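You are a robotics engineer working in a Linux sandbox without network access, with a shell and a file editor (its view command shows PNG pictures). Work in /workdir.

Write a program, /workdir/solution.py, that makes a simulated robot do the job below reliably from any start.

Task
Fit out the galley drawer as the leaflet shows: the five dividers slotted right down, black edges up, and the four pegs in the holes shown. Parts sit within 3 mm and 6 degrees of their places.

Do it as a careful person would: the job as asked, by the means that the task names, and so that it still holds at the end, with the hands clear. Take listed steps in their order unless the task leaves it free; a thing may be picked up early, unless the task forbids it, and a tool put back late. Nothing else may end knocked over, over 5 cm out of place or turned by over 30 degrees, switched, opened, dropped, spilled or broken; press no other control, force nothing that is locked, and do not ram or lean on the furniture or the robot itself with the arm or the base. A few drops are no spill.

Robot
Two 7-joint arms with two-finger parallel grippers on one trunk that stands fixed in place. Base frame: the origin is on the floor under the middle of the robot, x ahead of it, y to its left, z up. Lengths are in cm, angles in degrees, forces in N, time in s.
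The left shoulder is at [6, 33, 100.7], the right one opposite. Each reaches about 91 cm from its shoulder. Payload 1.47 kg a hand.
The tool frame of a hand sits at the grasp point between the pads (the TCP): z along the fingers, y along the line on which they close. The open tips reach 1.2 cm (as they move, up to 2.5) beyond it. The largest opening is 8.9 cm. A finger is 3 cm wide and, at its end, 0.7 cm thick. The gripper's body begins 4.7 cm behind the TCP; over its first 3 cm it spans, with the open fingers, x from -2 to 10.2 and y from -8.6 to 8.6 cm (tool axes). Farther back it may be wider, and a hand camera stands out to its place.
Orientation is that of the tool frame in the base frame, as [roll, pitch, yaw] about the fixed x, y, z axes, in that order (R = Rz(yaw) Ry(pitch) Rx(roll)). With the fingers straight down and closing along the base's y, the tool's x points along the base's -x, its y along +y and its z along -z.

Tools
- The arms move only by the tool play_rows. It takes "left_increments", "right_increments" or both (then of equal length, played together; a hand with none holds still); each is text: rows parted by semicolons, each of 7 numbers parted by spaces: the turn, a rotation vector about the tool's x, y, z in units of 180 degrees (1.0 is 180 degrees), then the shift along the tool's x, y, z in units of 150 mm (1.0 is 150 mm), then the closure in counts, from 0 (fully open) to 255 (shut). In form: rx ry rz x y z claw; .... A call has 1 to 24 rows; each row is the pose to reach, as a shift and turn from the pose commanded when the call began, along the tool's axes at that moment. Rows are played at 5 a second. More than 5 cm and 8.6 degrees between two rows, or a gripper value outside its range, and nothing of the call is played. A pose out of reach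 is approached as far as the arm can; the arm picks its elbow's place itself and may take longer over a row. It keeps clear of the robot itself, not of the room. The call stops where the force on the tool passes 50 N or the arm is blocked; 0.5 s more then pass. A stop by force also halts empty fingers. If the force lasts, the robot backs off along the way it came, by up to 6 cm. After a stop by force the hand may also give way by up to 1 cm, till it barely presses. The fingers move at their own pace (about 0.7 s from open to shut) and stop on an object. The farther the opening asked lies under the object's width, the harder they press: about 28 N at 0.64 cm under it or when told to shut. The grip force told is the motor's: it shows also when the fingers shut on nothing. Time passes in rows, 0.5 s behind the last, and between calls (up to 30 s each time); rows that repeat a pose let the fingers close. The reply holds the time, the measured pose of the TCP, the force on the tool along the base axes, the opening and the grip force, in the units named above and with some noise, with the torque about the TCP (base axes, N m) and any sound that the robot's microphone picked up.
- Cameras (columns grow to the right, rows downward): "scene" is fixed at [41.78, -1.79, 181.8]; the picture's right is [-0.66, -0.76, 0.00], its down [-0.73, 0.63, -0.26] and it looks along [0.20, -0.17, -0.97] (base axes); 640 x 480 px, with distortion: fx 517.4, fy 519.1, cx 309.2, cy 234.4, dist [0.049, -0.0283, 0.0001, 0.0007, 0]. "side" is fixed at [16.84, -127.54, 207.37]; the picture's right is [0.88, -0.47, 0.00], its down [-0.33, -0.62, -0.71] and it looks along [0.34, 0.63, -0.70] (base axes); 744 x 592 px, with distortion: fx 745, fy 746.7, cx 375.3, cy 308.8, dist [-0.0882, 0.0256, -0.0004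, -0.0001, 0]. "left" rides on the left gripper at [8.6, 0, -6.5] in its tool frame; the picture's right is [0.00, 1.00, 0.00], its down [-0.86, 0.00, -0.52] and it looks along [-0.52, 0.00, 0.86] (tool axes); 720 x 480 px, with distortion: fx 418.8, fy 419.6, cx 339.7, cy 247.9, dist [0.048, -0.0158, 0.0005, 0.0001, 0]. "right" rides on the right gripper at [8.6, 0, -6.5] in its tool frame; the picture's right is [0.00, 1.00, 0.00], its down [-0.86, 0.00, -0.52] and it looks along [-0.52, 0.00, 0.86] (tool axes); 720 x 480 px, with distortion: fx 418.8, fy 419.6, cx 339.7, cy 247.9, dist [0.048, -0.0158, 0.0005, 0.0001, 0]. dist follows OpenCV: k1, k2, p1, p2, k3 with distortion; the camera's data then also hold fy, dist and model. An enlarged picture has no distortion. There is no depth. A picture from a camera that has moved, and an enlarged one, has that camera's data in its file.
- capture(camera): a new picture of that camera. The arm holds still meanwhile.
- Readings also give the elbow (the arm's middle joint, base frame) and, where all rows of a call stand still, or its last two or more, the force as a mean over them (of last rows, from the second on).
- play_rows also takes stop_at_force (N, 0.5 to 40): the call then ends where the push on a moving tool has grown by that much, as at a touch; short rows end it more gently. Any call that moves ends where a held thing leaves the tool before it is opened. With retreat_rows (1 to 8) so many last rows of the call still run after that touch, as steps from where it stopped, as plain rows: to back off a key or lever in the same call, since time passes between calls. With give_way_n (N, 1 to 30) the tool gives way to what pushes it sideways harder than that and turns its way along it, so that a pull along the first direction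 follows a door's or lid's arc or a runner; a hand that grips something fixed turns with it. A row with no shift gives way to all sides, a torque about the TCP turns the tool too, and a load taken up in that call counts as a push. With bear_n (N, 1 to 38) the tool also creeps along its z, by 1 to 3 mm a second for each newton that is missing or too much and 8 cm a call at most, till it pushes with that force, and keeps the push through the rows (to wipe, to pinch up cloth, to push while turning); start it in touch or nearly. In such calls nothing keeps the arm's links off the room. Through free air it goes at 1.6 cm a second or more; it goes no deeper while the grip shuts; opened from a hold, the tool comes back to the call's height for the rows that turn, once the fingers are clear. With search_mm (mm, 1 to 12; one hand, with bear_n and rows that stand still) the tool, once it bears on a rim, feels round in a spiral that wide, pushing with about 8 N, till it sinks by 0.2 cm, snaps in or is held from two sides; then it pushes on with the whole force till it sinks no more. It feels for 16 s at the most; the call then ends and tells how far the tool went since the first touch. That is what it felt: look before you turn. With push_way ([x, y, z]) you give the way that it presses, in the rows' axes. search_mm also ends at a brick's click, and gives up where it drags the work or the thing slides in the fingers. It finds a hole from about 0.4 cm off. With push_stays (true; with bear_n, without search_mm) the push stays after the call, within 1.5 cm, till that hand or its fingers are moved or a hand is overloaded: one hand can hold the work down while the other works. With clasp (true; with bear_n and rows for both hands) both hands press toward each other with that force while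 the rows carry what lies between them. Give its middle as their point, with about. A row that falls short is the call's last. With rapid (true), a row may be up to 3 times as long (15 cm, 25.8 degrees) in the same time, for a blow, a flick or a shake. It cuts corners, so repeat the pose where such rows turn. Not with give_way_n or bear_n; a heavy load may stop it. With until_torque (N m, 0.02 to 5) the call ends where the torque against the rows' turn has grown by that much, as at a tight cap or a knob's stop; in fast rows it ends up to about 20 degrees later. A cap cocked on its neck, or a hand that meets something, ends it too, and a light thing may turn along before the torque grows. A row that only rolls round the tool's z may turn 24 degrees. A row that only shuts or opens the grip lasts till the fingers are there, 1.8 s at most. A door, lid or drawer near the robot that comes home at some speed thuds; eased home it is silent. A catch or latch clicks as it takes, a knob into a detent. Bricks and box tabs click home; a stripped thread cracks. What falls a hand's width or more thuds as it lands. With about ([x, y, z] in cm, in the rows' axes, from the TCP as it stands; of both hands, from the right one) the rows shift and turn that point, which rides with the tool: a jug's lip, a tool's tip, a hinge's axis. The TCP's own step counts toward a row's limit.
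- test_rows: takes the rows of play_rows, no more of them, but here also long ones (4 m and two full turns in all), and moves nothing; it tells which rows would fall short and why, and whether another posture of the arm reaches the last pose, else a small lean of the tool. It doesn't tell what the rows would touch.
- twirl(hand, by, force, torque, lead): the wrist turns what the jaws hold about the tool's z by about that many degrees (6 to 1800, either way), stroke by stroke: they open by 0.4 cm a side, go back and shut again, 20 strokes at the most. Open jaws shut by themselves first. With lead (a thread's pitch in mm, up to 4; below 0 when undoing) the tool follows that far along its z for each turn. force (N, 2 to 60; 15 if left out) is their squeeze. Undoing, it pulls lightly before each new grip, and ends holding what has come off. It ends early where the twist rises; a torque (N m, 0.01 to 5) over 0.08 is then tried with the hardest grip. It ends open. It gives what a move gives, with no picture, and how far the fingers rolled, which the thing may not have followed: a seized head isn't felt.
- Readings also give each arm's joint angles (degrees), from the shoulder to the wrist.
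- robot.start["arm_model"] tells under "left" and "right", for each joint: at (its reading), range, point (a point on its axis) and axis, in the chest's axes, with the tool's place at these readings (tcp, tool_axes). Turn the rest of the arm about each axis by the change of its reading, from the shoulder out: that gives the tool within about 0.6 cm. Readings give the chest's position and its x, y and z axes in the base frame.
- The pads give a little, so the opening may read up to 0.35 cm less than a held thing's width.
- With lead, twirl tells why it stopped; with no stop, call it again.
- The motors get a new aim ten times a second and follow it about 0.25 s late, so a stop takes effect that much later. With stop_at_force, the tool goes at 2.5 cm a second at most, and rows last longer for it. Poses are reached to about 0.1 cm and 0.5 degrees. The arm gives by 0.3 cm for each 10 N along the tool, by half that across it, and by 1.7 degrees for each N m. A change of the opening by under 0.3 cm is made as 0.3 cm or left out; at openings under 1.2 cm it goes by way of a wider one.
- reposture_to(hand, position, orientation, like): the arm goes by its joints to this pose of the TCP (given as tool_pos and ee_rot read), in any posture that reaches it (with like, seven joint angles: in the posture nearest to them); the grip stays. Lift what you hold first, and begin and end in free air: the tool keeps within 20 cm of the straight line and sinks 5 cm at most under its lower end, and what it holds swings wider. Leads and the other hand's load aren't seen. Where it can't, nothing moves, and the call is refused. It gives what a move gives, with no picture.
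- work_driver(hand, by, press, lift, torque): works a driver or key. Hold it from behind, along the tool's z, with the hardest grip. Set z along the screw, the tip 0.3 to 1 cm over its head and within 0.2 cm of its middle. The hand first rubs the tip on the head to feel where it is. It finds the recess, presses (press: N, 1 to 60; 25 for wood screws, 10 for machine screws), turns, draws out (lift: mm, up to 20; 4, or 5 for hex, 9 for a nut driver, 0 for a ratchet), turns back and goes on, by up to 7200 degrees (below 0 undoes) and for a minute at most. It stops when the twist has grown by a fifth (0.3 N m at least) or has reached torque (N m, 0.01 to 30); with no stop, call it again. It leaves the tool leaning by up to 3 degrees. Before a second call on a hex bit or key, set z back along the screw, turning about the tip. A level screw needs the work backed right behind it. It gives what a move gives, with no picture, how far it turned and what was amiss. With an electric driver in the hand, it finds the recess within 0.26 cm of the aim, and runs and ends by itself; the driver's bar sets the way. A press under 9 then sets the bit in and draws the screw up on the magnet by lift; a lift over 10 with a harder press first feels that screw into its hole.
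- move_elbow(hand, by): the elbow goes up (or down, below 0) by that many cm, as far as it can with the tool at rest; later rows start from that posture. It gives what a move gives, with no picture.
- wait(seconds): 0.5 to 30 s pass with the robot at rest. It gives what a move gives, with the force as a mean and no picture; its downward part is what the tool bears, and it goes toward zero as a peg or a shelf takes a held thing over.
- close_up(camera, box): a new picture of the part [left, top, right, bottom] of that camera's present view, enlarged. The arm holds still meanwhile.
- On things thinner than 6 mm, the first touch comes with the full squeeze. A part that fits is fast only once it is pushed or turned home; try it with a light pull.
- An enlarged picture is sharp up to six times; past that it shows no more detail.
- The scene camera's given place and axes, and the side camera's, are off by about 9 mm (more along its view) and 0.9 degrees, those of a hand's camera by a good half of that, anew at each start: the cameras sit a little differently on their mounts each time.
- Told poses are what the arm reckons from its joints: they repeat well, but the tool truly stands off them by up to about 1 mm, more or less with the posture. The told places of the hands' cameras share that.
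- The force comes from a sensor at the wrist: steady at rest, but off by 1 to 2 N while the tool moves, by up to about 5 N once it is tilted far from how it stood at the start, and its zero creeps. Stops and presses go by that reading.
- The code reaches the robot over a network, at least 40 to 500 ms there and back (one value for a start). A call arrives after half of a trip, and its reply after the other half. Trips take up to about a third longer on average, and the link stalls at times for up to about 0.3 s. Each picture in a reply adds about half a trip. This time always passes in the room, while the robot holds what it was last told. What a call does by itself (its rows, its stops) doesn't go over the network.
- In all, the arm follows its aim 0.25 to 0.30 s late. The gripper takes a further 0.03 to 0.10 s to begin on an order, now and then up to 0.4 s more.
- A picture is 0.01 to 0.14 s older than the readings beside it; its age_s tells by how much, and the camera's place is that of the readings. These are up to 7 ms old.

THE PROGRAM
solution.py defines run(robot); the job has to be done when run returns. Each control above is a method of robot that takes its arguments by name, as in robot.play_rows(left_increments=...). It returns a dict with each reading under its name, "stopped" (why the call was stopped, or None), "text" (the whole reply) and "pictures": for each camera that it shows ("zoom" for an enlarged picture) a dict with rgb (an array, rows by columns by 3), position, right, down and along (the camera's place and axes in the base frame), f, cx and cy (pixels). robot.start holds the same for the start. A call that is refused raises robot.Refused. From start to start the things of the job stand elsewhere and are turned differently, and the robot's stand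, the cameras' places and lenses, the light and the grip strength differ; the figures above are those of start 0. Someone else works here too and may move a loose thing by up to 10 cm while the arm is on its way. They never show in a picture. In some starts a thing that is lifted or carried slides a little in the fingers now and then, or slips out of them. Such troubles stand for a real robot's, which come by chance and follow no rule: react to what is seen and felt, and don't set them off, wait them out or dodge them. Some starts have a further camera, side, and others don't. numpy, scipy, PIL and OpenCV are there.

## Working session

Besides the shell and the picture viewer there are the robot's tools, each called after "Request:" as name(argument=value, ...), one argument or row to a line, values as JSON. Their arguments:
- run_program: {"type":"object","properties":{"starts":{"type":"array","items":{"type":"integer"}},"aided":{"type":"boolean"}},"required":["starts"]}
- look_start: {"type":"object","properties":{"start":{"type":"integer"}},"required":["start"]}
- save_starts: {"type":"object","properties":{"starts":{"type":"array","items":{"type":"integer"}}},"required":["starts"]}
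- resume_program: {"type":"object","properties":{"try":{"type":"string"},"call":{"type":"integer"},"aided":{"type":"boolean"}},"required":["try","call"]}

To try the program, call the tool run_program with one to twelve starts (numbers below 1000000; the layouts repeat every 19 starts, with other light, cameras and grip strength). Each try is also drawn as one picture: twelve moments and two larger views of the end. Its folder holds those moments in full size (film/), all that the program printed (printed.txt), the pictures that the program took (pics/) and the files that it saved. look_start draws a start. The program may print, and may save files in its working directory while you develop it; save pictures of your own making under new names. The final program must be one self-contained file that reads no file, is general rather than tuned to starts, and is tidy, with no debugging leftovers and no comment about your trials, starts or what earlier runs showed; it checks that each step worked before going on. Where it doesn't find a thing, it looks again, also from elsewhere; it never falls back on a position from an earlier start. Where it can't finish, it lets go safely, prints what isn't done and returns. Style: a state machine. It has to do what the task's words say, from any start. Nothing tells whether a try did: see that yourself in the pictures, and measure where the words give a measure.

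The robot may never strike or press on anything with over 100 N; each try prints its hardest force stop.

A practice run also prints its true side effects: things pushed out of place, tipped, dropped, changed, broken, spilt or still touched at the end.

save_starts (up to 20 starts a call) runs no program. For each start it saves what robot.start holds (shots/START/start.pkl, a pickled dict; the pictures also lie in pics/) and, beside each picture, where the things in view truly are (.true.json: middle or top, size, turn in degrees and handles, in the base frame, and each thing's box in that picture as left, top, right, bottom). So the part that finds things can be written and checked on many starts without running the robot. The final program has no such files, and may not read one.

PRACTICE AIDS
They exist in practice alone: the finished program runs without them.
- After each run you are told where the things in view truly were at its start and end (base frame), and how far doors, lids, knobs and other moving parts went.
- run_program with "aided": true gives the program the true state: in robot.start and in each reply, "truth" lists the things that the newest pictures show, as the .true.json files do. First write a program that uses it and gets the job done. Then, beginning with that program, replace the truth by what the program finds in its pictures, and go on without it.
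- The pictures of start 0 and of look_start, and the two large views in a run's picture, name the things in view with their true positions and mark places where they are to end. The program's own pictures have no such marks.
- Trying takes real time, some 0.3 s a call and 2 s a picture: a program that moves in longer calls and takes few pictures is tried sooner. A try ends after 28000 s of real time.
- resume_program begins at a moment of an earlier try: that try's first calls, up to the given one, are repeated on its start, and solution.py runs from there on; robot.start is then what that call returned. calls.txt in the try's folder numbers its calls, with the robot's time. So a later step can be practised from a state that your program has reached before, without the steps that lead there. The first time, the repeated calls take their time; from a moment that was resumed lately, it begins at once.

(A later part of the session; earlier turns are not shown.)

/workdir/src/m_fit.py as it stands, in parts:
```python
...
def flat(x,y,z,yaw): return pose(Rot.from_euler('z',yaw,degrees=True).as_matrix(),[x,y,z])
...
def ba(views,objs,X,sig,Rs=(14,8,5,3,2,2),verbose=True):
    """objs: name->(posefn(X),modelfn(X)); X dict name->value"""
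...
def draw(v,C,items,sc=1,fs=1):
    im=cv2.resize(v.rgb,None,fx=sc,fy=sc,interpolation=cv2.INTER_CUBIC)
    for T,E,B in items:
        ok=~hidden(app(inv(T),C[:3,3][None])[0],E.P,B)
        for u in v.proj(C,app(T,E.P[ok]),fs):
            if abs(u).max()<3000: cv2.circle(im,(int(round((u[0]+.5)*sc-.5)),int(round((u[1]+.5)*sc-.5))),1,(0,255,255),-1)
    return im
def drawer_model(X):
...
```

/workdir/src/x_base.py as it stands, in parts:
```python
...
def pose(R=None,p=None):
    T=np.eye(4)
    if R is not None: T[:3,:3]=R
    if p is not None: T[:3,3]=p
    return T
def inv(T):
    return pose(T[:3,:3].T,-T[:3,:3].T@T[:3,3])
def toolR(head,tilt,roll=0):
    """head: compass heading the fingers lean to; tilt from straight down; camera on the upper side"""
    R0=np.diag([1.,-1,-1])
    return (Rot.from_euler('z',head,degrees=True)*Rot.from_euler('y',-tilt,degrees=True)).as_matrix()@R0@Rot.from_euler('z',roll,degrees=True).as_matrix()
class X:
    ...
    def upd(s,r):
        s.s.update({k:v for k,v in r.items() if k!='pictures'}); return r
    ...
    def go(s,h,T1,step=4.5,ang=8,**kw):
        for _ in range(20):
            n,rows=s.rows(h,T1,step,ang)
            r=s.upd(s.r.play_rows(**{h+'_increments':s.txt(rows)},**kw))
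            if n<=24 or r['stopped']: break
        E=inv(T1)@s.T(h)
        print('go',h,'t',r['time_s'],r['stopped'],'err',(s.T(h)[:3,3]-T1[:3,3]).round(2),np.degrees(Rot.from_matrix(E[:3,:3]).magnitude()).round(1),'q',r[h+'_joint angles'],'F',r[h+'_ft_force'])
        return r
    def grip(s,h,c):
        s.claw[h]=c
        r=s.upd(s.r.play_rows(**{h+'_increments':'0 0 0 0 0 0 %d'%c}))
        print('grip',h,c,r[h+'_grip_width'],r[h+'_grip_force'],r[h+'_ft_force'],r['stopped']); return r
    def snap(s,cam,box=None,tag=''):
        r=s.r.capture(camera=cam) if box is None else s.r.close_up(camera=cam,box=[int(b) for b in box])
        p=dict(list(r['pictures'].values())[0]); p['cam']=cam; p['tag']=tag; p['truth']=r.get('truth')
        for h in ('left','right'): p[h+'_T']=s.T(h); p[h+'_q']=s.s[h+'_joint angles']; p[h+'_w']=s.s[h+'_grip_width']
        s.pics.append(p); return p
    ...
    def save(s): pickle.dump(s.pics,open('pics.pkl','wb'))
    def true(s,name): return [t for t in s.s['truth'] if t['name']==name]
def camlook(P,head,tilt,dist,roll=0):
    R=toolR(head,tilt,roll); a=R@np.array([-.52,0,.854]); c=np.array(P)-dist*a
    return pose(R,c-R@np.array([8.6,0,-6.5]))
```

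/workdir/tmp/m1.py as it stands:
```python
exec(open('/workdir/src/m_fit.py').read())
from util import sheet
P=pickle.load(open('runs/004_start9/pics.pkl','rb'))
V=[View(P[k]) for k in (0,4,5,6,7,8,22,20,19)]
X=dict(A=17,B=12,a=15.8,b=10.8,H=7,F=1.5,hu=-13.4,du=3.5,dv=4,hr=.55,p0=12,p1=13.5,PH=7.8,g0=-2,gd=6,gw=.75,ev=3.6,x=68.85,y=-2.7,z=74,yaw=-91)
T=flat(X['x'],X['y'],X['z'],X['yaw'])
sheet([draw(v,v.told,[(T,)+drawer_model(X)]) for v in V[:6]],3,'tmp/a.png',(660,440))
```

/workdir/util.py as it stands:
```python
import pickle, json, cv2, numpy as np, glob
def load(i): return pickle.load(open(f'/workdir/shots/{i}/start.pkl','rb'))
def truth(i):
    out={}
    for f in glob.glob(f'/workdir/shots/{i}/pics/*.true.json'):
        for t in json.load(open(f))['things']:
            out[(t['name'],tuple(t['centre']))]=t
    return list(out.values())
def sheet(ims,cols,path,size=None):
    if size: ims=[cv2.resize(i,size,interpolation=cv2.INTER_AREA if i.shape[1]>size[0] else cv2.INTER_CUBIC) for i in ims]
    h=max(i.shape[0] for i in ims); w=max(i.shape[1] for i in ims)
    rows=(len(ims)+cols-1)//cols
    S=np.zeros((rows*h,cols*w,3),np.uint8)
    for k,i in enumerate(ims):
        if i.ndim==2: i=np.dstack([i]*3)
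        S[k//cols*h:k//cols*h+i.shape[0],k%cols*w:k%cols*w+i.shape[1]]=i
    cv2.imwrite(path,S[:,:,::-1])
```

View /workdir/tmp/a.png

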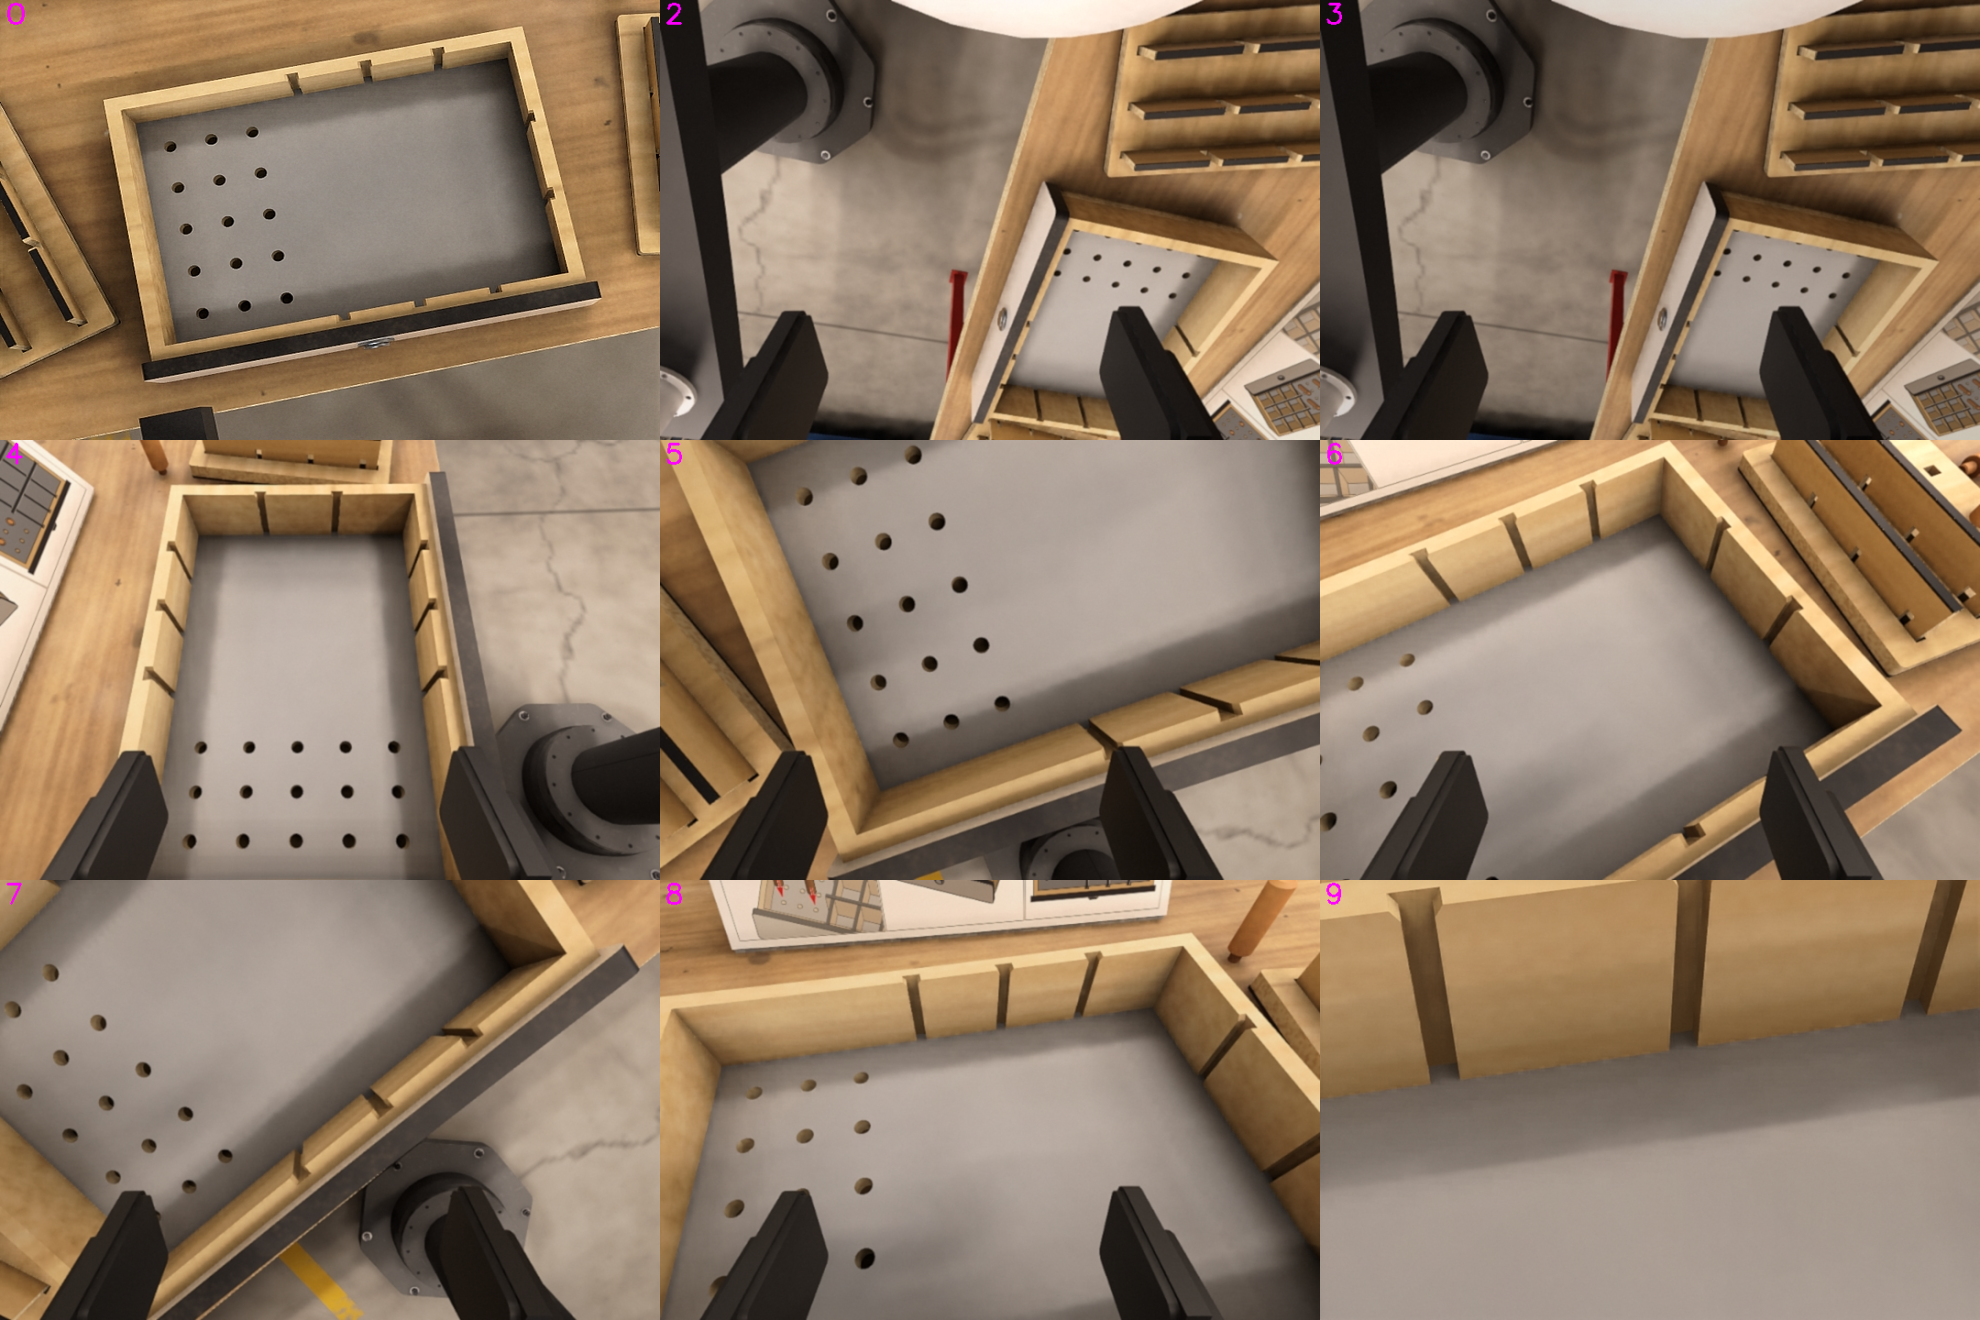

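```bash
cd /workdir; cat >> tmp/m1.py <<'E'
sig=dict(A=.3,B=.3,a=.3,b=.3,H=.4,F=.3,hu=.4,du=.05,dv=.05,hr=.05,p0=.3,p1=.3,PH=.1,g0=.3,gd=.1,gw=.1,ev=.2,x=.3,y=.3,z=.01,yaw=1)
for c in('left','right','scene'):
    for k in range(6): X[f'{c}{k}']=0; sig[f'{c}{k}']=.5 if c!='scene' else 1
objs={'d':(lambda X:flat(X['x'],X['y'],X['z'],X['yaw']),drawer_model)}
X,S,cam,intr,obs,e=ba(V,objs,X,sig,Rs=(16,16,12,12,8,8,5,3,2))
print({k:round(float(v),3) for k,v in X.items()})
T=objs['d'][0](X)
sheet([draw(v,cam(X,j,v),[(T,)+drawer_model(X)]) for j,v in enumerate(V[:9])],3,'tmp/a.png',(600,400))
pickle.dump(X,open('tmp/X.pkl','wb'))
E
sed -i '1i import sys; sys.path.insert(0,"/workdir")' tmp/m1.py; time python3 tmp/m1.py
```

```text
med 0.211 3089
{'A': 17.127, 'B': 11.961, 'a': 15.915, 'b': 10.751, 'H': 6.728, 'F': 1.553, 'hu': -13.441, 'du': 3.486, 'dv': 3.984, 'hr': 0.497, 'p0': 11.961, 'p1': 13.439, 'PH': 7.749, 'g0': -1.996, 'gd': 5.975, 'gw': 0.7, 'ev': 3.582, 'x': 68.726, 'y': -2.722, 'z': 73.999, 'yaw': -90.578, 'left0': 0.449, 'left1': -0.109, 'left2': -1.059, 'left3': -0.066, 'left4': -0.143, 'left5': 0.729, 'right0': 0.25, 'right1': -0.29, 'right2': 0.065, 'right3': -0.285, 'right4': -0.225, 'right5': 0.168, 'scene0': -0.323, 'scene1': -0.285, 'scene2': -0.899, 'scene3': -0.843, 'scene4': -0.454, 'scene5': 0.043}
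real	0m2.259s
user	0m3.049s
sys	0m0.194s
```

```bash
cd /workdir; cat > src/x_kin.py <<'E'
def unit(v): return v/np.maximum(np.linalg.norm(v,axis=-1,keepdims=True),1e-12)
def dot(a,b): return (a*b).sum(-1)
def spin(axis,angle):
    """Rotation matrices about unit axes by angles in radians; both broadcast."""
    axis=np.asarray(axis,float); a=np.asarray(angle,float)[...,None,None]
    K=np.cross(np.eye(3),axis[...,None,:])
    return np.eye(3)+np.sin(a)*K+(1-np.cos(a))*(K@K)
def mv(R,v): return (R@np.asarray(v)[...,None])[...,0]
def angle_about(axis,a,b):
    return np.arctan2(dot(axis,np.cross(a,b)),dot(a,b)-dot(a,axis)*dot(b,axis))
class Arm:
    def __init__(s,start,hand):
        m=start['arm_model'][hand]; chest=pose(np.array(start['chest axes']).T,start['chest position'])
        s.hand=hand; s.range=np.array(m['range']); U=np.eye(4); s.w=[]; s.p=[]
        for q,p,w in zip(m['at'],m['point'],m['axis']):
            w=U[:3,:3]@unit(chest[:3,:3]@np.array(w)); p=U[:3,:3]@(chest[:3,:3]@np.array(p)+chest[:3,3])+U[:3,3]
            s.w.append(w); s.p.append(p); R=spin(w,-np.radians(q)); U=pose(R,p-R@p)@U
        s.tool_start=chest@pose(Rot.from_matrix(np.array(m['tool_axes']).T).as_matrix(),m['tcp'])
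        s.home=U@s.tool_start
    def links(s,q):
        q=np.radians(q); U=np.broadcast_to(np.eye(4),q.shape[:-1]+(4,4)); out=[]
        for i in range(7):
            R=spin(s.w[i],q[...,i]); E=np.zeros(U.shape); E[...,:3,:3]=R; E[...,:3,3]=s.p[i]-mv(R,s.p[i]); E[...,3,3]=1
            U=U@E; out.append(U)
        return out
    def fk(s,q): return s.links(np.asarray(q,float))[-1]@s.home
    def slack(s,T):
        S,E,W=s.p[0],s.p[3],s.p[4]
        loc=inv(s.home)[:3]@np.r_[W,1]; d=S-(T[...,:3,3]+loc[2]*T[...,:3,2]); al=dot(d,T[...,:3,2])
        return np.linalg.norm(E-S)+np.linalg.norm(W-E)-np.hypot(al,np.sqrt(np.maximum(dot(d,d)-al**2,0))-np.hypot(*loc[:2]))
    def postures(s,T):
        w,S,E,W0=s.w,s.p[0],s.p[3],s.p[4]
        q7=np.radians(np.arange(-170,170.1,1.)); M=T@inv(s.home); R7=spin(w[6],-q7)
        G=M[:3,:3]@R7; W=mv(M[:3,:3],s.p[6]+mv(R7,W0-s.p[6]))+M[:3,3]
        a,b=S-E,W0-E; la,lb=np.linalg.norm(a),np.linalg.norm(b)
        c=(la**2+lb**2-dot(W-S,W-S))/(2*la*lb); ok=abs(c)<1
        q7,G,W,c=q7[ok],G[ok],W[ok],c[ok]
        q4=np.arccos(c)+angle_about(w[3],b,a); R4=spin(w[3],q4)
        f=unit(E+mv(R4,b)-S); n=unit(W-S)
        ax=np.cross(f,n); Ra=spin(unit(ax),np.arctan2(np.linalg.norm(ax,axis=1),dot(f,n)))
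        w5=mv(Ra@R4,w[4]); w6=mv(G,w[5]); C=dot(w5,n)*dot(w6,n); A=dot(w5,w6)-C; B=dot(np.cross(n,w5),w6)
        h=-C/np.maximum(np.hypot(A,B),1e-9); out=[]
        for s1 in(1,-1):
            R=spin(n,np.arctan2(B,A)+s1*np.arccos(np.clip(h,-1,1)))@Ra
            R56=np.swapaxes(R@R4,1,2)@G
            q5=angle_about(w[4],w[5],mv(R56,w[5])); q6=-angle_about(w[5],w[4],mv(np.swapaxes(R56,1,2),w[4]))
            t=mv(R,w[2])
            for s2 in(1,-1):
                q2=s2*np.arccos(np.clip(dot(t,w[2]),-1,1)); R2=spin(w[1],q2)
                q1=angle_about(w[0],mv(R2,w[2]),t)
                q3=angle_about(w[2],w[1],mv(np.swapaxes(spin(w[0],q1)@R2,1,2)@R,w[1]))
                out.append(np.degrees(np.stack([q1,q2,q3,q4,q5,q6,q7],1))[abs(h)<1])
        q=np.concatenate(out)
        return q[((q>s.range[:,0]+4)&(q<s.range[:,1]-4)).all(1)]
    def best(s,T,near=None):
        q=s.postures(T)
        if not len(q): return None
        mid=np.array([30,0,0,110,0,60,20.]); wt=np.array([1/90,1/120,1/70,0,1/90,1/90,1/130])
        c=(((q-mid)*wt)**2).sum(1)
        if near is not None: c=c+(((q-near)/120)**2).sum(1)
        return q[c.argmin()]
E
cat > tmp/k1.py <<'E'
import sys; sys.path.insert(0,"/workdir")
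exec(open('/workdir/src/x_base.py').read()); exec(open('/workdir/src/x_kin.py').read())
from util import *
np.set_printoptions(precision=2,suppress=True,linewidth=150)
s=load(9); P=pickle.load(open('runs/004_start9/pics.pkl','rb'))
for h in('left','right'):
    A=Arm(s,h); print(np.array(A.w).round(3).tolist(),np.array(A.p).round(2).tolist(),A.home.round(2).tolist())
    print([ (A.fk(p[h+'_q'])[:3,3]-p[h+'_T'][:3,3]).round(2).tolist() for p in P[4:23:3]])
    C=s['pictures'][h]; print(inv(A.tool_start)@pose(np.column_stack([C['right'],C['down'],C['along']]),C['position']))
    for head,tilt,p in[(0,0,[60,33,80]),(0,30,[75,33,80]),(0,45,[66,-10,80]),(-90,45,[76,12,80]),(0,70,[92,33,80]),(0,85,[55,33,78]),(-90,90,[50,0,100])]:
        sg=1 if h=='left' else -1
        T=pose(toolR(head*sg,tilt),np.array(p)*[1,sg,1]); t=time.time(); Q=A.postures(T); q=A.best(T)
        print(head,tilt,p,len(Q),A.slack(T).round(1),q, None if q is None else abs(A.fk(Q)-T).max().round(3),round(time.time()-t,4))
E
python3 tmp/k1.py
```

```text
[[0.0, 0.0, -1.0], [0.0, 1.0, 0.0], [0.0, -0.0, -1.0], [0.0, 1.0, -0.0], [0.0, -0.0, -1.0], [0.0, 1.0, -0.0], [0.0, -0.0, -1.0]] [[6.0, 32.99, 100.71], [6.0, 32.99, 100.71], [6.0, 32.99, 130.01], [11.24, 32.99, 130.01], [3.49, 32.99, 164.26], [3.49, 32.99, 164.26], [-4.12, 32.99, 173.96]] [[-1.0, -0.0, -0.0, -4.12], [0.0, -1.0, 0.0, 32.99], [-0.0, 0.0, 1.0, 188.94], [0.0, 0.0, 0.0, 1.0]]
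[[-0.05, -0.08, 0.0], [-0.03, 0.02, 0.01], [-0.01, -0.05, -0.02], [0.04, 0.03, 0.04], [-0.04, 0.01, -0.05], [-0.01, -0.01, -0.03], [-0.01, -0.06, -0.03]]
[[ 0.   -0.86 -0.52  8.63]
 [ 1.    0.    0.    0.01]
 [ 0.   -0.52  0.86 -6.44]
 [ 0.    0.    0.    1.  ]]
0 0 [60, 33, 80] 0 18.3 None None 0.0048
0 30 [75, 33, 80] 0 14.7 None None 0.0043
0 45 [66, -10, 80] 0 10.6 None None 0.0037
-90 45 [76, 12, 80] 0 2.3 None None 0.0027
0 70 [92, 33, 80] 44 1.6 [ -3.85  94.61 -29.85  14.53 -75.35 -11.14 103.  ] 0.005 0.0042
0 85 [55, 33, 78] 0 36.6 None None 0.0048
-90 90 [50, 0, 100] 0 27.5 None None 0.0043
[[0.0, 0.0, 1.0], [0.0, 1.0, 0.0], [0.0, 0.0, 1.0], [0.0, 1.0, 0.0], [0.0, -0.0, 1.0], [0.0, 1.0, 0.0], [-0.0, -0.0, 1.0]] [[5.98, -33.01, 100.71], [5.98, -33.01, 100.71], [5.98, -33.01, 130.01], [11.24, -33.01, 130.0], [3.49, -33.01, 164.25], [3.49, -33.01, 164.25], [-4.12, -33.01, 173.94]] [[-1.0, -0.0, -0.0, -4.12], [0.0, -1.0, -0.0, -33.01], [-0.0, -0.0, 1.0, 188.92], [0.0, 0.0, 0.0, 1.0]]
[[-0.04, -0.0, -0.02], [-0.03, -0.01, -0.02], [-0.04, -0.0, -0.02], [-0.05, -0.0, -0.02], [0.01, -0.02, -0.02], [-0.01, -0.02, -0.07], [-0.02, -0.09, -0.02]]
[[ 0.   -0.86 -0.52  8.7 ]
 [ 1.    0.    0.   -0.02]
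 [-0.   -0.52  0.86 -6.41]
 [ 0.    0.    0.    1.  ]]
0 0 [60, 33, 80] 0 18.3 None None 0.0048
0 30 [75, 33, 80] 0 14.7 None None 0.0047
0 45 [66, -10, 80] 0 10.5 None None 0.0043
-90 45 [76, 12, 80] 0 2.3 None None 0.0029
0 70 [92, 33, 80] 45 1.6 [ -3.78  94.64 -29.92  14.73 -74.29 -11.15 102.  ] 0.01 0.0047
0 85 [55, 33, 78] 0 36.6 None None 0.0052
-90 90 [50, 0, 100] 0 27.5 None None 0.0067
```

```bash
cd /workdir; sed -i 's/q4=np.arccos(c)+angle_about(w\[3\],b,a);/q4=(angle_about(w[3],b,a)-np.arccos(c))%(2*np.pi);/; s/mid=np.array(\[30,0,0,110,0,60,20.\])/mid=np.array([20,10,0,110,0,60,20.])/' src/x_kin.py; python3 tmp/k1.py | grep -v '^ *\['; cat > tmp/k2.py <<'E'
import sys; sys.path.insert(0,"/workdir")
exec(open('/workdir/src/x_base.py').read()); exec(open('/workdir/src/x_kin.py').read())
from util import *
np.set_printoptions(precision=3,suppress=True,linewidth=150)
P=pickle.load(open('runs/004_start9/pics.pkl','rb'))
def show(T,C):
    M=inv(T)@pose(np.column_stack([C['right'],C['down'],C['along']]),C['position']); return np.r_[M[:3,3],Rot.from_matrix(M[:3,:3]).as_euler('xyz',degrees=True)]
for p in P[1:23:2]:
    if p['cam'] in('left','right'): print(p['cam'],show(p[p['cam']+'_T'],p),p['age_s'])
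for i in range(6):
    s=load(i); print(i,[show(Arm(s,h).tool_start,s['pictures'][h]) for h in('left','right')],s['pictures']['left']['f'],s['pictures']['right']['f'])
E
python3 tmp/k2.py
```

```text
0 0 [60, 33, 80] 281 18.3 [  4.14  26.11  -4.46 111.54   2.91  42.47  -2.  ] 0.003 0.0053
0 30 [75, 33, 80] 403 14.7 [  0.5   40.04  -0.47 101.92   1.3    8.05  -1.  ] 0.004 0.0054
0 45 [66, -10, 80] 212 10.6 [ 57.11  51.82 -24.88  86.2  -45.8   16.62  88.  ] 0.005 0.0044
-90 45 [76, 12, 80] 117 2.3 [  -4.99   67.4    21.09   52.52   29.17   62.15 -101.  ] 0.004 0.0033
0 70 [92, 33, 80] 487 1.6 [  1.23  83.84  -5.29  48.59  -3.05 -22.45   8.  ] 0.005 0.0047
0 85 [55, 33, 78] 428 36.6 [ 55.34  91.14 -44.84 138.89  31.85 -90.72  63.  ] 0.003 0.0052
-90 90 [50, 0, 100] 476 27.5 [  -1.57   15.29   14.48  126.07   97.39   79.3  -142.  ] 0.003 0.0053
0 0 [60, 33, 80] 281 18.3 [  4.22  26.13  -4.49 111.49   2.93  42.49  -2.  ] 0.01 0.0052
0 30 [75, 33, 80] 403 14.7 [  0.57  40.07  -0.48 101.86   1.32   8.08  -1.  ] 0.01 0.0054
0 45 [66, -10, 80] 208 10.5 [ 57.93  52.12 -25.92  86.31 -44.11  16.18  87.  ] 0.007 0.0045
-90 45 [76, 12, 80] 113 2.3 [  -4.83   67.48   20.91   52.29   29.31   62.27 -101.  ] 0.009 0.0033
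0 70 [92, 33, 80] 468 1.6 [  1.27  83.95  -5.3   48.35  -3.04 -22.32   8.  ] 0.01 0.0048
0 85 [55, 33, 78] 428 36.6 [ 55.42  91.14 -44.84 138.85  31.86 -90.63  63.  ] 0.01 0.0054
-90 90 [50, 0, 100] 476 27.5 [  -2.28   15.38   15.3   126.     97.28   79.09 -142.  ] 0.01 0.0054
left [  8.633  -0.008  -6.465 -31.1    -0.076  89.924] 0.056
left [  8.643  -0.006  -6.465 -31.104  -0.076  89.924] 0.034
left [  8.644   0.124  -6.464 -31.301   0.046  90.03 ] 0.028
left [  8.667   0.037  -6.487 -31.241  -0.03   90.007] 0.029
left [  8.588   0.052  -6.472 -31.269  -0.032  90.05 ] 0.037
left [  8.592  -0.021  -6.433 -31.143   0.023  89.954] 0.056
left [  8.622   0.012  -6.485 -31.185   0.006  89.966] 0.043
right [  8.588  -0.019  -6.508 -31.154  -0.055  90.001] 0.04
right [  8.553   0.051  -6.437 -31.212   0.008  89.999] 0.05
right [  8.524  -0.041  -6.468 -31.188  -0.136  89.969] 0.051
0 [array([  8.619,  -0.019,  -6.476, -31.203,  -0.025,  90.048]), array([  8.646,   0.015,  -6.43 , -31.193,  -0.041,  90.052])] 418.8 418.8
1 [array([  8.62 ,  -0.005,  -6.465, -31.079,  -0.014,  90.013]), array([  8.557,   0.057,  -6.419, -31.065,   0.001,  90.011])] 418.8 418.8
2 [array([  8.645,   0.017,  -6.463, -31.148,  -0.039,  90.064]), array([  8.685,   0.064,  -6.434, -31.144,  -0.04 ,  90.043])] 418.8 418.8
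3 [array([  8.641,  -0.03 ,  -6.451, -31.097,  -0.014,  89.934]), array([  8.648,  -0.062,  -6.432, -31.105,  -0.033,  89.941])] 418.8 418.8
4 [array([  8.621,  -0.009,  -6.453, -31.106,   0.028,  90.045]), array([  8.621,   0.073,  -6.416, -31.094,   0.035,  90.062])] 418.8 418.8
5 [array([  8.649,   0.026,  -6.473, -31.136,  -0.048,  90.006]), array([  8.7  ,   0.066,  -6.417, -31.16 ,  -0.067,  90.012])] 418.8 418.8
```

```bash
cd /workdir; cat > src/x_more.py <<'E'
class Y(X):
    def __init__(s,robot):
        X.__init__(s,robot); s.A={h:Arm(robot.start,h) for h in('left','right')}
    def jump(s,h,T):
        q=s.A[h].best(T,np.array(s.s[h+'_joint angles']))
        if q is None: print('NO IK',h,T[:3,3]); return None
        t0=s.s['time_s']
        try: r=s.upd(s.r.reposture_to(hand=h,position=[float(v) for v in T[:3,3]],orientation=[float(v) for v in Rot.from_matrix(T[:3,:3]).as_euler('xyz',degrees=True)],like=[float(v) for v in q]))
        except s.r.Refused as e: print('refused',e); return None
        print('jump',h,'dt %.1f'%(r['time_s']-t0),r['stopped'],'err',(s.T(h)[:3,3]-T[:3,3]).round(2),np.degrees(Rot.from_matrix((inv(T)@s.T(h))[:3,:3]).magnitude()).round(1),'q',r[h+'_joint angles'],'dq',(np.array(r[h+'_joint angles'])-q).round(0))
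        return r
    def rest(s,t=.5): return s.upd(s.r.wait(seconds=t))
    def hz(s,h,P,half,tag=''):
        C=s.T(h)@pose(Rot.from_euler('xyz',[-31.15,0,90],degrees=True).as_matrix(),[8.63,0,-6.46])
        d=inv(C)[:3]@np.r_[P,1]; u,v=418.8*d[0]/d[2]+339.7,419.6*d[1]/d[2]+247.9; r=half*419/d[2]
        return s.snap(h,[max(0,u-1.5*r),max(0,v-r),min(720,u+1.5*r),min(480,v+r)],tag)
def flat(x,y,z,yaw): return pose(Rot.from_euler('z',yaw,degrees=True).as_matrix(),[x,y,z])
def app(T,P): return np.asarray(P)@T[:3,:3].T+T[:3,3]
E
cat > src/e2.py <<'E'
def run(robot):
    x=Y(robot); D=flat(68.73,-2.72,74,-90.58); d=app(D,[0,0,3])
    x.jump('right',pose(toolR(0,30),[50,-45,105])); x.jump('left',pose(toolR(0,30),[50,30,105]))
    for h,sg in(('left',1),('right',-1)):
        for P,head,tilt,dist in [(d,-25,31,34),(d,10,50,30),(d,-60,50,30),(d,-100,50,30),(d+[-4,5,0],-20,10,26),(d,-20,65,26)]:
            if x.jump(h,camlook(P,head*sg,tilt,dist)): x.rest(); x.snap(h,tag='drawer')
        if h=='left':
            x.snap('left',[0,0,720,480],'full')
            P=app(D,[4,11,6.7]); x.jump(h,camlook(P,0,65,14)); x.rest(); x.snap(h,tag='drawer'); x.hz(h,P,1.8,'groove')
            P=app(D,[-2,-11,6.7]); x.jump(h,camlook(P,0,31,14)); x.rest(); x.snap(h,tag='drawer'); x.hz(h,P,1.8,'groove')
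            P=app(D,[-10,-4,1.6]); x.hz(h,P,3,'hole')
        else:
            P=app(D,[16.2,-3.6,6.7]); x.jump(h,camlook(P,0,31,14)); x.rest(); x.snap(h,tag='drawer'); x.hz(h,P,1.8,'groove')
            P=[69.5,-47.9,75]; x.jump(h,camlook(P,0,31,20)); x.rest(); x.snap(h,tag='peg'); x.hz(h,P,4,'peg')
        x.jump(h,pose(toolR(0,30),[50,40*sg,105]))
    # lift one of each
    c=x.true('cross divider')[1]; c=np.array(c['centre']); a=np.radians(16); u=np.array([np.cos(a),np.sin(a),0])
    G=pose(toolR(16,40),c+[0,0,2.7]-u*1)
    x.jump('left',pose(G[:3,:3],G[:3,3]+[0,0,10])); x.grip('left',170); x.go('left',pose(G[:3,:3],G[:3,3]+[0,0,4])); x.rest(); x.snap('left',tag='pre')
    x.go('left',G,step=1); x.grip('left',255); x.rest(); x.snap('left',tag='held')
    x.go('left',pose(G[:3,:3],G[:3,3]+[0,0,3]),step=.5); x.go('left',pose(G[:3,:3],G[:3,3]+[0,0,15])); x.rest(); x.snap('left',tag='held')
    c=x.true('comb divider')[1]; c=np.array(c['centre'])
    G=pose(toolR(-9,10),c+[0,0,2.9])
    x.jump('right',pose(G[:3,:3],G[:3,3]+[0,0,10])); x.grip('right',170); x.go('right',G,step=1); x.grip('right',255); x.rest(); x.snap('right',tag='held')
    x.go('right',pose(G[:3,:3],G[:3,3]+[0,0,3]),step=.5); x.go('right',pose(G[:3,:3],G[:3,3]+[0,0,15])); x.rest(); x.snap('right',tag='held')
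    x.jump('left',pose(toolR(0,40),[62,22,100])); x.jump('right',pose(toolR(90,90,0)@Rot.from_euler('y',25,degrees=True).as_matrix(),[58,-14,96]))
    x.rest(); x.snap('right',tag='seeleft'); x.hz('right',[62,22,98],9,'seeleft')
    x.jump('right',pose(toolR(0,10),[60,-22,100])); x.jump('left',pose(toolR(-90,90,0)@Rot.from_euler('y',25,degrees=True).as_matrix(),[58,14,96]))
    x.rest(); x.snap('left',tag='seeright'); x.hz('left',[60,-22,98],9,'seeright')
    x.save()
E
cat src/x_base.py src/x_kin.py src/x_more.py src/e2.py > solution.py
```

```text
(no output)
```

Request:
run_program(
  starts=[9],
  aided=true,
)

```text
start 9: the program crashed; ended at 101 s after 86 calls; force stops 1, the hardest at 50 N; side effects: galley cross1 is still touched; galley long1 is still touched; picture: runs/005_start9/film.png
truly, at the start (base frame, cm): galley drawer middle [67.8, -2.7, 77.9], turned -91.0 degrees; cross divider middle [70.3, 33.3, 76.9], turned 16.0 degrees; cross divider middle [71.7, 28.5, 76.9], turned 16.0 degrees; cross divider middle [73.0, 23.7, 76.9], turned 16.0 degrees; comb divider middle [69.8, -29.5, 76.9], turned -9.0 degrees; comb divider middle [69.0, -34.5, 76.9], turned -9.0 degrees; bowl peg middle [77.3, -50.9, 77.5], turned 48.0 degrees; bowl peg middle [65.1, -40.2, 78.3], turned -99.0 degrees; bowl peg middle [69.5, -47.9, 75.0], turned 171.0 degrees; bowl peg middle [85.1, -29.8, 77.5], turned 46.0 degrees; parts board middle [71.7, 28.5, 74.9], turned -74.0 degrees
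truly, at the end (base frame, cm): galley drawer middle [64.2, -2.9, 77.9], turned -89.0 degrees; cross divider middle [70.3, 33.3, 76.9], turned 16.0 degrees; cross divider middle [63.0, 21.9, 97.3], turned 0.0 degrees; cross divider middle [73.1, 23.6, 76.9], turned 16.0 degrees; comb divider middle [69.8, -29.5, 76.9], turned -9.0 degrees; comb divider middle [69.0, -34.4, 92.0], turned -9.0 degrees; bowl peg middle [77.3, -50.9, 77.5], turned 48.0 degrees; bowl peg middle [65.1, -40.2, 78.3], turned -99.0 degrees; bowl peg middle [69.5, -47.9, 75.0], turned 171.0 degrees; bowl peg middle [85.1, -29.8, 77.5], turned 46.0 degrees; parts board middle [68.9, -35.0, 74.9], turned -99.0 degrees; parts board middle [71.7, 28.4, 74.9], turned -74.0 degrees
 0.2 q [38.8, 27.0, -36.5, 116.8, -16.1, 4.4, 42.2] dq [ 0.  0. -0.  0.  1. -0. -1.]
grip left 170 2.92 0.0 [-0.7, -0.5, -0.3] None
go left t 76.0 None err [0.02 0.11 0.08] 0.1 q [37.5, 35.2, -35.4, 117.1, -14.4, -3.4, 44.4] F [-0.8, -0.1, -0.3]
go left t 78.7 None err [ 0.05 -0.1  -0.02] 0.4 q [37.3, 41.7, -35.0, 116.0, -12.5, -7.6, 46.2] F [-0.7, -0.1, 0.0]
grip left 255 0.62 22.5 [0.3, 0.9, 0.3] None
go left t 82.9 None err [ 0.    0.03 -0.  ] 0.4 q [37.0, 36.6, -34.7, 116.9, -13.5, -4.4, 44.5] F [-0.9, -0.3, -0.7]
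go left t 84.1 None err [-0.04 -0.03 -0.05] 0.5 q [39.5, 20.8, -36.6, 115.2, -15.8, 11.4, 39.1] F [-0.4, -0.5, -0.8]
jump right dt 1.9 None err [ 0.01  0.11 -0.02] 0.3 q [3.4, 27.6, -5.1, 94.3, 1.1, 48.6, 7.6] dq [-0.  0.  0. -0. -1.  0.  1.]
grip right 170 3.0 0.0 [0.0, 0.5, 0.4] None
go right t 91.3 None err [ 0.01  0.   -0.06] 0.4 q [2.4, 36.0, -4.0, 98.8, 2.1, 35.2, 6.5] F [-0.2, 0.2, 0.3]
grip right 255 0.62 22.6 [0.0, 0.2, 0.4] None
go right t 95.6 None err [-0.02 -0.05  0.02] 0.3 q [2.8, 33.0, -4.5, 98.1, 1.7, 39.0, 7.2] F [-0.3, 0.6, 0.2]
go right t 96.7 None err [-0.02 -0.01 -0.04] 0.4 q [3.2, 24.7, -5.0, 90.3, 0.6, 55.3, 7.3] F [-0.1, 0.4, -0.3]
jump left dt 1.5 None err [-0.03 -0.04 -0.04] 0.2 q [24.1, -1.7, -13.6, 129.9, -29.2, 14.1, 36.3] dq [ 2.  0. -2. -0.  1.  0. -1.]
refused it found no way there; nothing moved
Traceback (most recent call last):
  File "solution.py", line 160, in run
    x.rest(); x.snap('right',tag='seeleft'); x.hz('right',[62,22,98],9,'seeleft')
                                             ~~~~^^^^^^^^^^^^^^^^^^^^^^^^^^^^^^^^
  File "solution.py", line 131, in hz
    return s.snap(h,[max(0,u-1.5*r),max(0,v-r),min(720,u+1.5*r),min(480,v+r)],tag)
           ~~~~~~^^^^^^^^^^^^^^^^^^^^^^^^^^^^^^^^^^^^^^^^^^^^^^^^^^^^^^^^^^^^^^^^^
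  File "solution.py", line 40, in snap
    r=s.r.capture(camera=cam) if box is None else s.r.close_up(camera=cam,box=[int(b) for b in box])
                                                  ~~~~~~~~~~~~^^^^^^^^^^^^^^^^^^^^^^^^^^^^^^^^^^^^^^
Refused: 611 is not a number from 0 to 480
```

```bash
cd /workdir; d=$(ls -d runs/* | tail -1); head -n 24 $d/printed.txt | cut -c1-170; python3 -c "
from util import *
P=pickle.load(open('$d/pics.pkl','rb'))
print([(k,p['tag']) for k,p in enumerate(P)])
ims=[]
for k,p in enumerate(P):
    im=p['rgb'].copy(); cv2.putText(im,str(k),(5,25),0,1,(255,0,255),2); ims.append(im)
sheet([i for i,p in zip(ims,P) if p['tag'] in('groove','hole') or p['tag']=='peg' and p['f']>500]+[ims[-3]],3,'tmp/a.png',(660,440))
sheet([i for i,p in zip(ims,P) if p['tag'] in('pre','held','seeright','seeleft')],3,'tmp/b.png',(660,440))
"
```

```text
jump right dt 3.2 None err [ 0.05 -0.01 -0.02] 0.1 q [7.3, -26.7, -23.1, 138.3, -3.6, 37.4, -14.0] dq [ 0.  0. -0.  0. -0. -0.  0.]
jump left dt 3.8 None err [0.   0.05 0.  ] 0.2 q [-1.0, -28.5, 5.1, 141.5, 0.8, 37.0, 3.7] dq [-0.  0.  0. -0.  0.  0. -0.]
jump left dt 1.7 None err [ 0.01 -0.05 -0.04] 0.1 q [25.0, 20.4, 6.3, 95.8, -8.8, 33.2, 11.3] dq [-1.  0.  1. -0. -0. -0.  0.]
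jump left dt 2.7 None err [ 0.03 -0.04  0.02] 0.1 q [50.1, 21.3, -6.5, 105.7, -66.2, 40.4, 102.9] dq [ 1.  0. -2. -0.  0. -0. -0.]
jump left dt 2.6 None err [ 0.01  0.05 -0.05] 0.1 q [17.5, 37.1, -15.8, 86.3, -106.5, -49.3, 79.3] dq [-1. -0.  1. -0. -1.  0.  0.]
jump left dt 4.2 None err [-0.03 -0.04 -0.01] 0.1 q [-16.4, 57.6, 46.5, 61.0, 13.1, 69.9, -92.2] dq [ 0. -0. -0.  0.  0. -0. -0.]
jump left dt 2.9 None err [-0.05 -0.02  0.03] 0.3 q [22.8, 37.0, 7.4, 73.7, -7.1, 59.6, 11.4] dq [-0. -0.  0.  0. -1. -0.  0.]
jump left dt 3.0 None err [-0.04  0.01  0.03] 0.2 q [44.6, 31.5, -4.0, 134.3, 23.4, -50.9, -4.1] dq [-0. -0.  0.  0. -0.  0. -0.]
jump left dt 1.5 stopped (left hand): the force on the tool passed its limit at 50 N (the readings are from after the stop); the commanded pose is now the measured one er
jump left dt 2.1 None err [-0.03  0.06 -0.03] 0.2 q [62.7, 21.7, -26.6, 121.7, -34.4, 17.2, 70.7] dq [-0. -0.  0.  0. -0.  0. -0.]
jump left dt 2.3 None err [-0.04  0.04 -0.02] 0.3 q [21.3, -31.3, -28.9, 140.2, -16.8, 38.6, 2.7] dq [ 1. -0. -1. -0. -1.  0.  1.]
jump right dt 2.3 None err [-0.02 -0.08 -0.05] 0.3 q [25.9, 15.1, -0.1, 103.2, -0.7, 30.6, 1.6] dq [ 1. -0. -2.  0.  1. -0. -0.]
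jump right dt 3.6 None err [ 0.01 -0.01  0.05] 0.3 q [41.7, 14.8, -2.9, 114.4, -71.5, 36.7, 104.2] dq [ 1. -0. -1.  0.  1. -0. -1.]
jump right dt 2.6 None err [-0.02  0.01  0.01] 0.3 q [9.9, 35.4, -13.0, 89.2, -108.3, -51.5, 74.9] dq [-1. -1.  1.  1. -0.  1. -0.]
jump right dt 4.2 None err [ 0.01 -0.04  0.05] 0.1 q [-22.1, 56.7, 46.9, 62.2, 13.0, 73.4, -95.2] dq [-0. -0. -0.  0.  0.  0. -0.]
jump right dt 2.9 None err [-0.03  0.01  0.  ] 0.0 q [26.9, 43.2, 7.3, 63.2, -7.8, 64.1, 14.6] dq [-1. -0.  2.  0. -1. -0.  1.]
jump right dt 3.1 None err [ 0.01 -0.02 -0.03] 0.1 q [35.8, 28.7, -3.0, 141.1, 13.9, -54.8, -1.1] dq [-0.  0.  0. -0.  0. -0. -0.]
jump right dt 2.0 None err [-0.03 -0.08  0.08] 0.3 q [43.3, 18.3, -28.8, 131.8, -9.3, 2.1, 27.2] dq [-0. -0.  0.  0. -0. -0.  0.]
jump right dt 2.3 None err [ 0.06  0.03 -0.01] 0.3 q [-26.0, 23.3, 13.3, 120.5, 21.5, 7.1, -36.0] dq [-1.  0.  1.  0. -2. -0.  1.]
jump right dt 2.1 None err [0.06 0.   0.03] 0.2 q [-6.0, -27.2, -4.3, 140.4, 4.9, 37.3, -13.5] dq [ 0.  0. -0. -0. -1.  0.  0.]
jump left dt 1.9 None err [-0.01  0.08 -0.03] 0.2 q [38.8, 27.0, -36.5, 116.8, -16.1, 4.4, 42.2] dq [ 0.  0. -0.  0.  1. -0. -1.]
grip left 170 2.92 0.0 [-0.7, -0.5, -0.3] None
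go left t 76.0 None err [0.02 0.11 0.08] 0.1 q [37.5, 35.2, -35.4, 117.1, -14.4, -3.4, 44.4] F [-0.8, -0.1, -0.3]
go left t 78.7 None err [ 0.05 -0.1  -0.02] 0.4 q [37.3, 41.7, -35.0, 116.0, -12.5, -7.6, 46.2] F [-0.7, -0.1, 0.0]Traceback (most recent call last):
  File "<string>", line 3, in <module>
    P=pickle.load(open('runs/005_start9/pics.pkl','rb'))
                  ~~~~^^^^^^^^^^^^^^^^^^^^^^^^^^^^^^^^^
FileNotFoundError: [Errno 2] No such file or directory: 'runs/005_start9/pics.pkl'
```

```bash
cd /workdir; cat >> util.py <<'E'
def runpics(d):
    out=[]
    for f in sorted(glob.glob(d+'/pics/*.png')):
        p=json.load(open(f[:-4]+'.json')); p['rgb']=cv2.imread(f)[:,:,::-1].copy(); p['name']=f.split('/')[-1][:-4]; p['cam']=p['name'].split('_')[1]
        out.append(p)
    return out
def label(im,t):
    im=im.copy(); cv2.putText(im,str(t),(5,25),0,.8,(255,0,255),2); return im
E
python3 -c "
from util import *
P=runpics('runs/005_start9'); print([p['name'] for p in P])
sheet([label(p['rgb'],p['name']) for p in P if p['cam']=='zoom'][1:]+[label(p['rgb'],p['name']) for p in P[-6:-2]],3,'tmp/a.png',(660,440))
"
```

```text
['000_left', '000_right', '000_scene', '000_side', '006_left', '010_left', '013_left', '017_left', '020_left', '024_left', '025_zoom', '029_left', '030_zoom', '033_left', '034_zoom', '035_zoom', '040_right', '044_right', '047_right', '051_right', '055_right', '058_right', '062_right', '063_zoom', '066_right', '067_zoom', '075_left', '079_left', '084_left', '092_right', '096_right', '101_right']
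```

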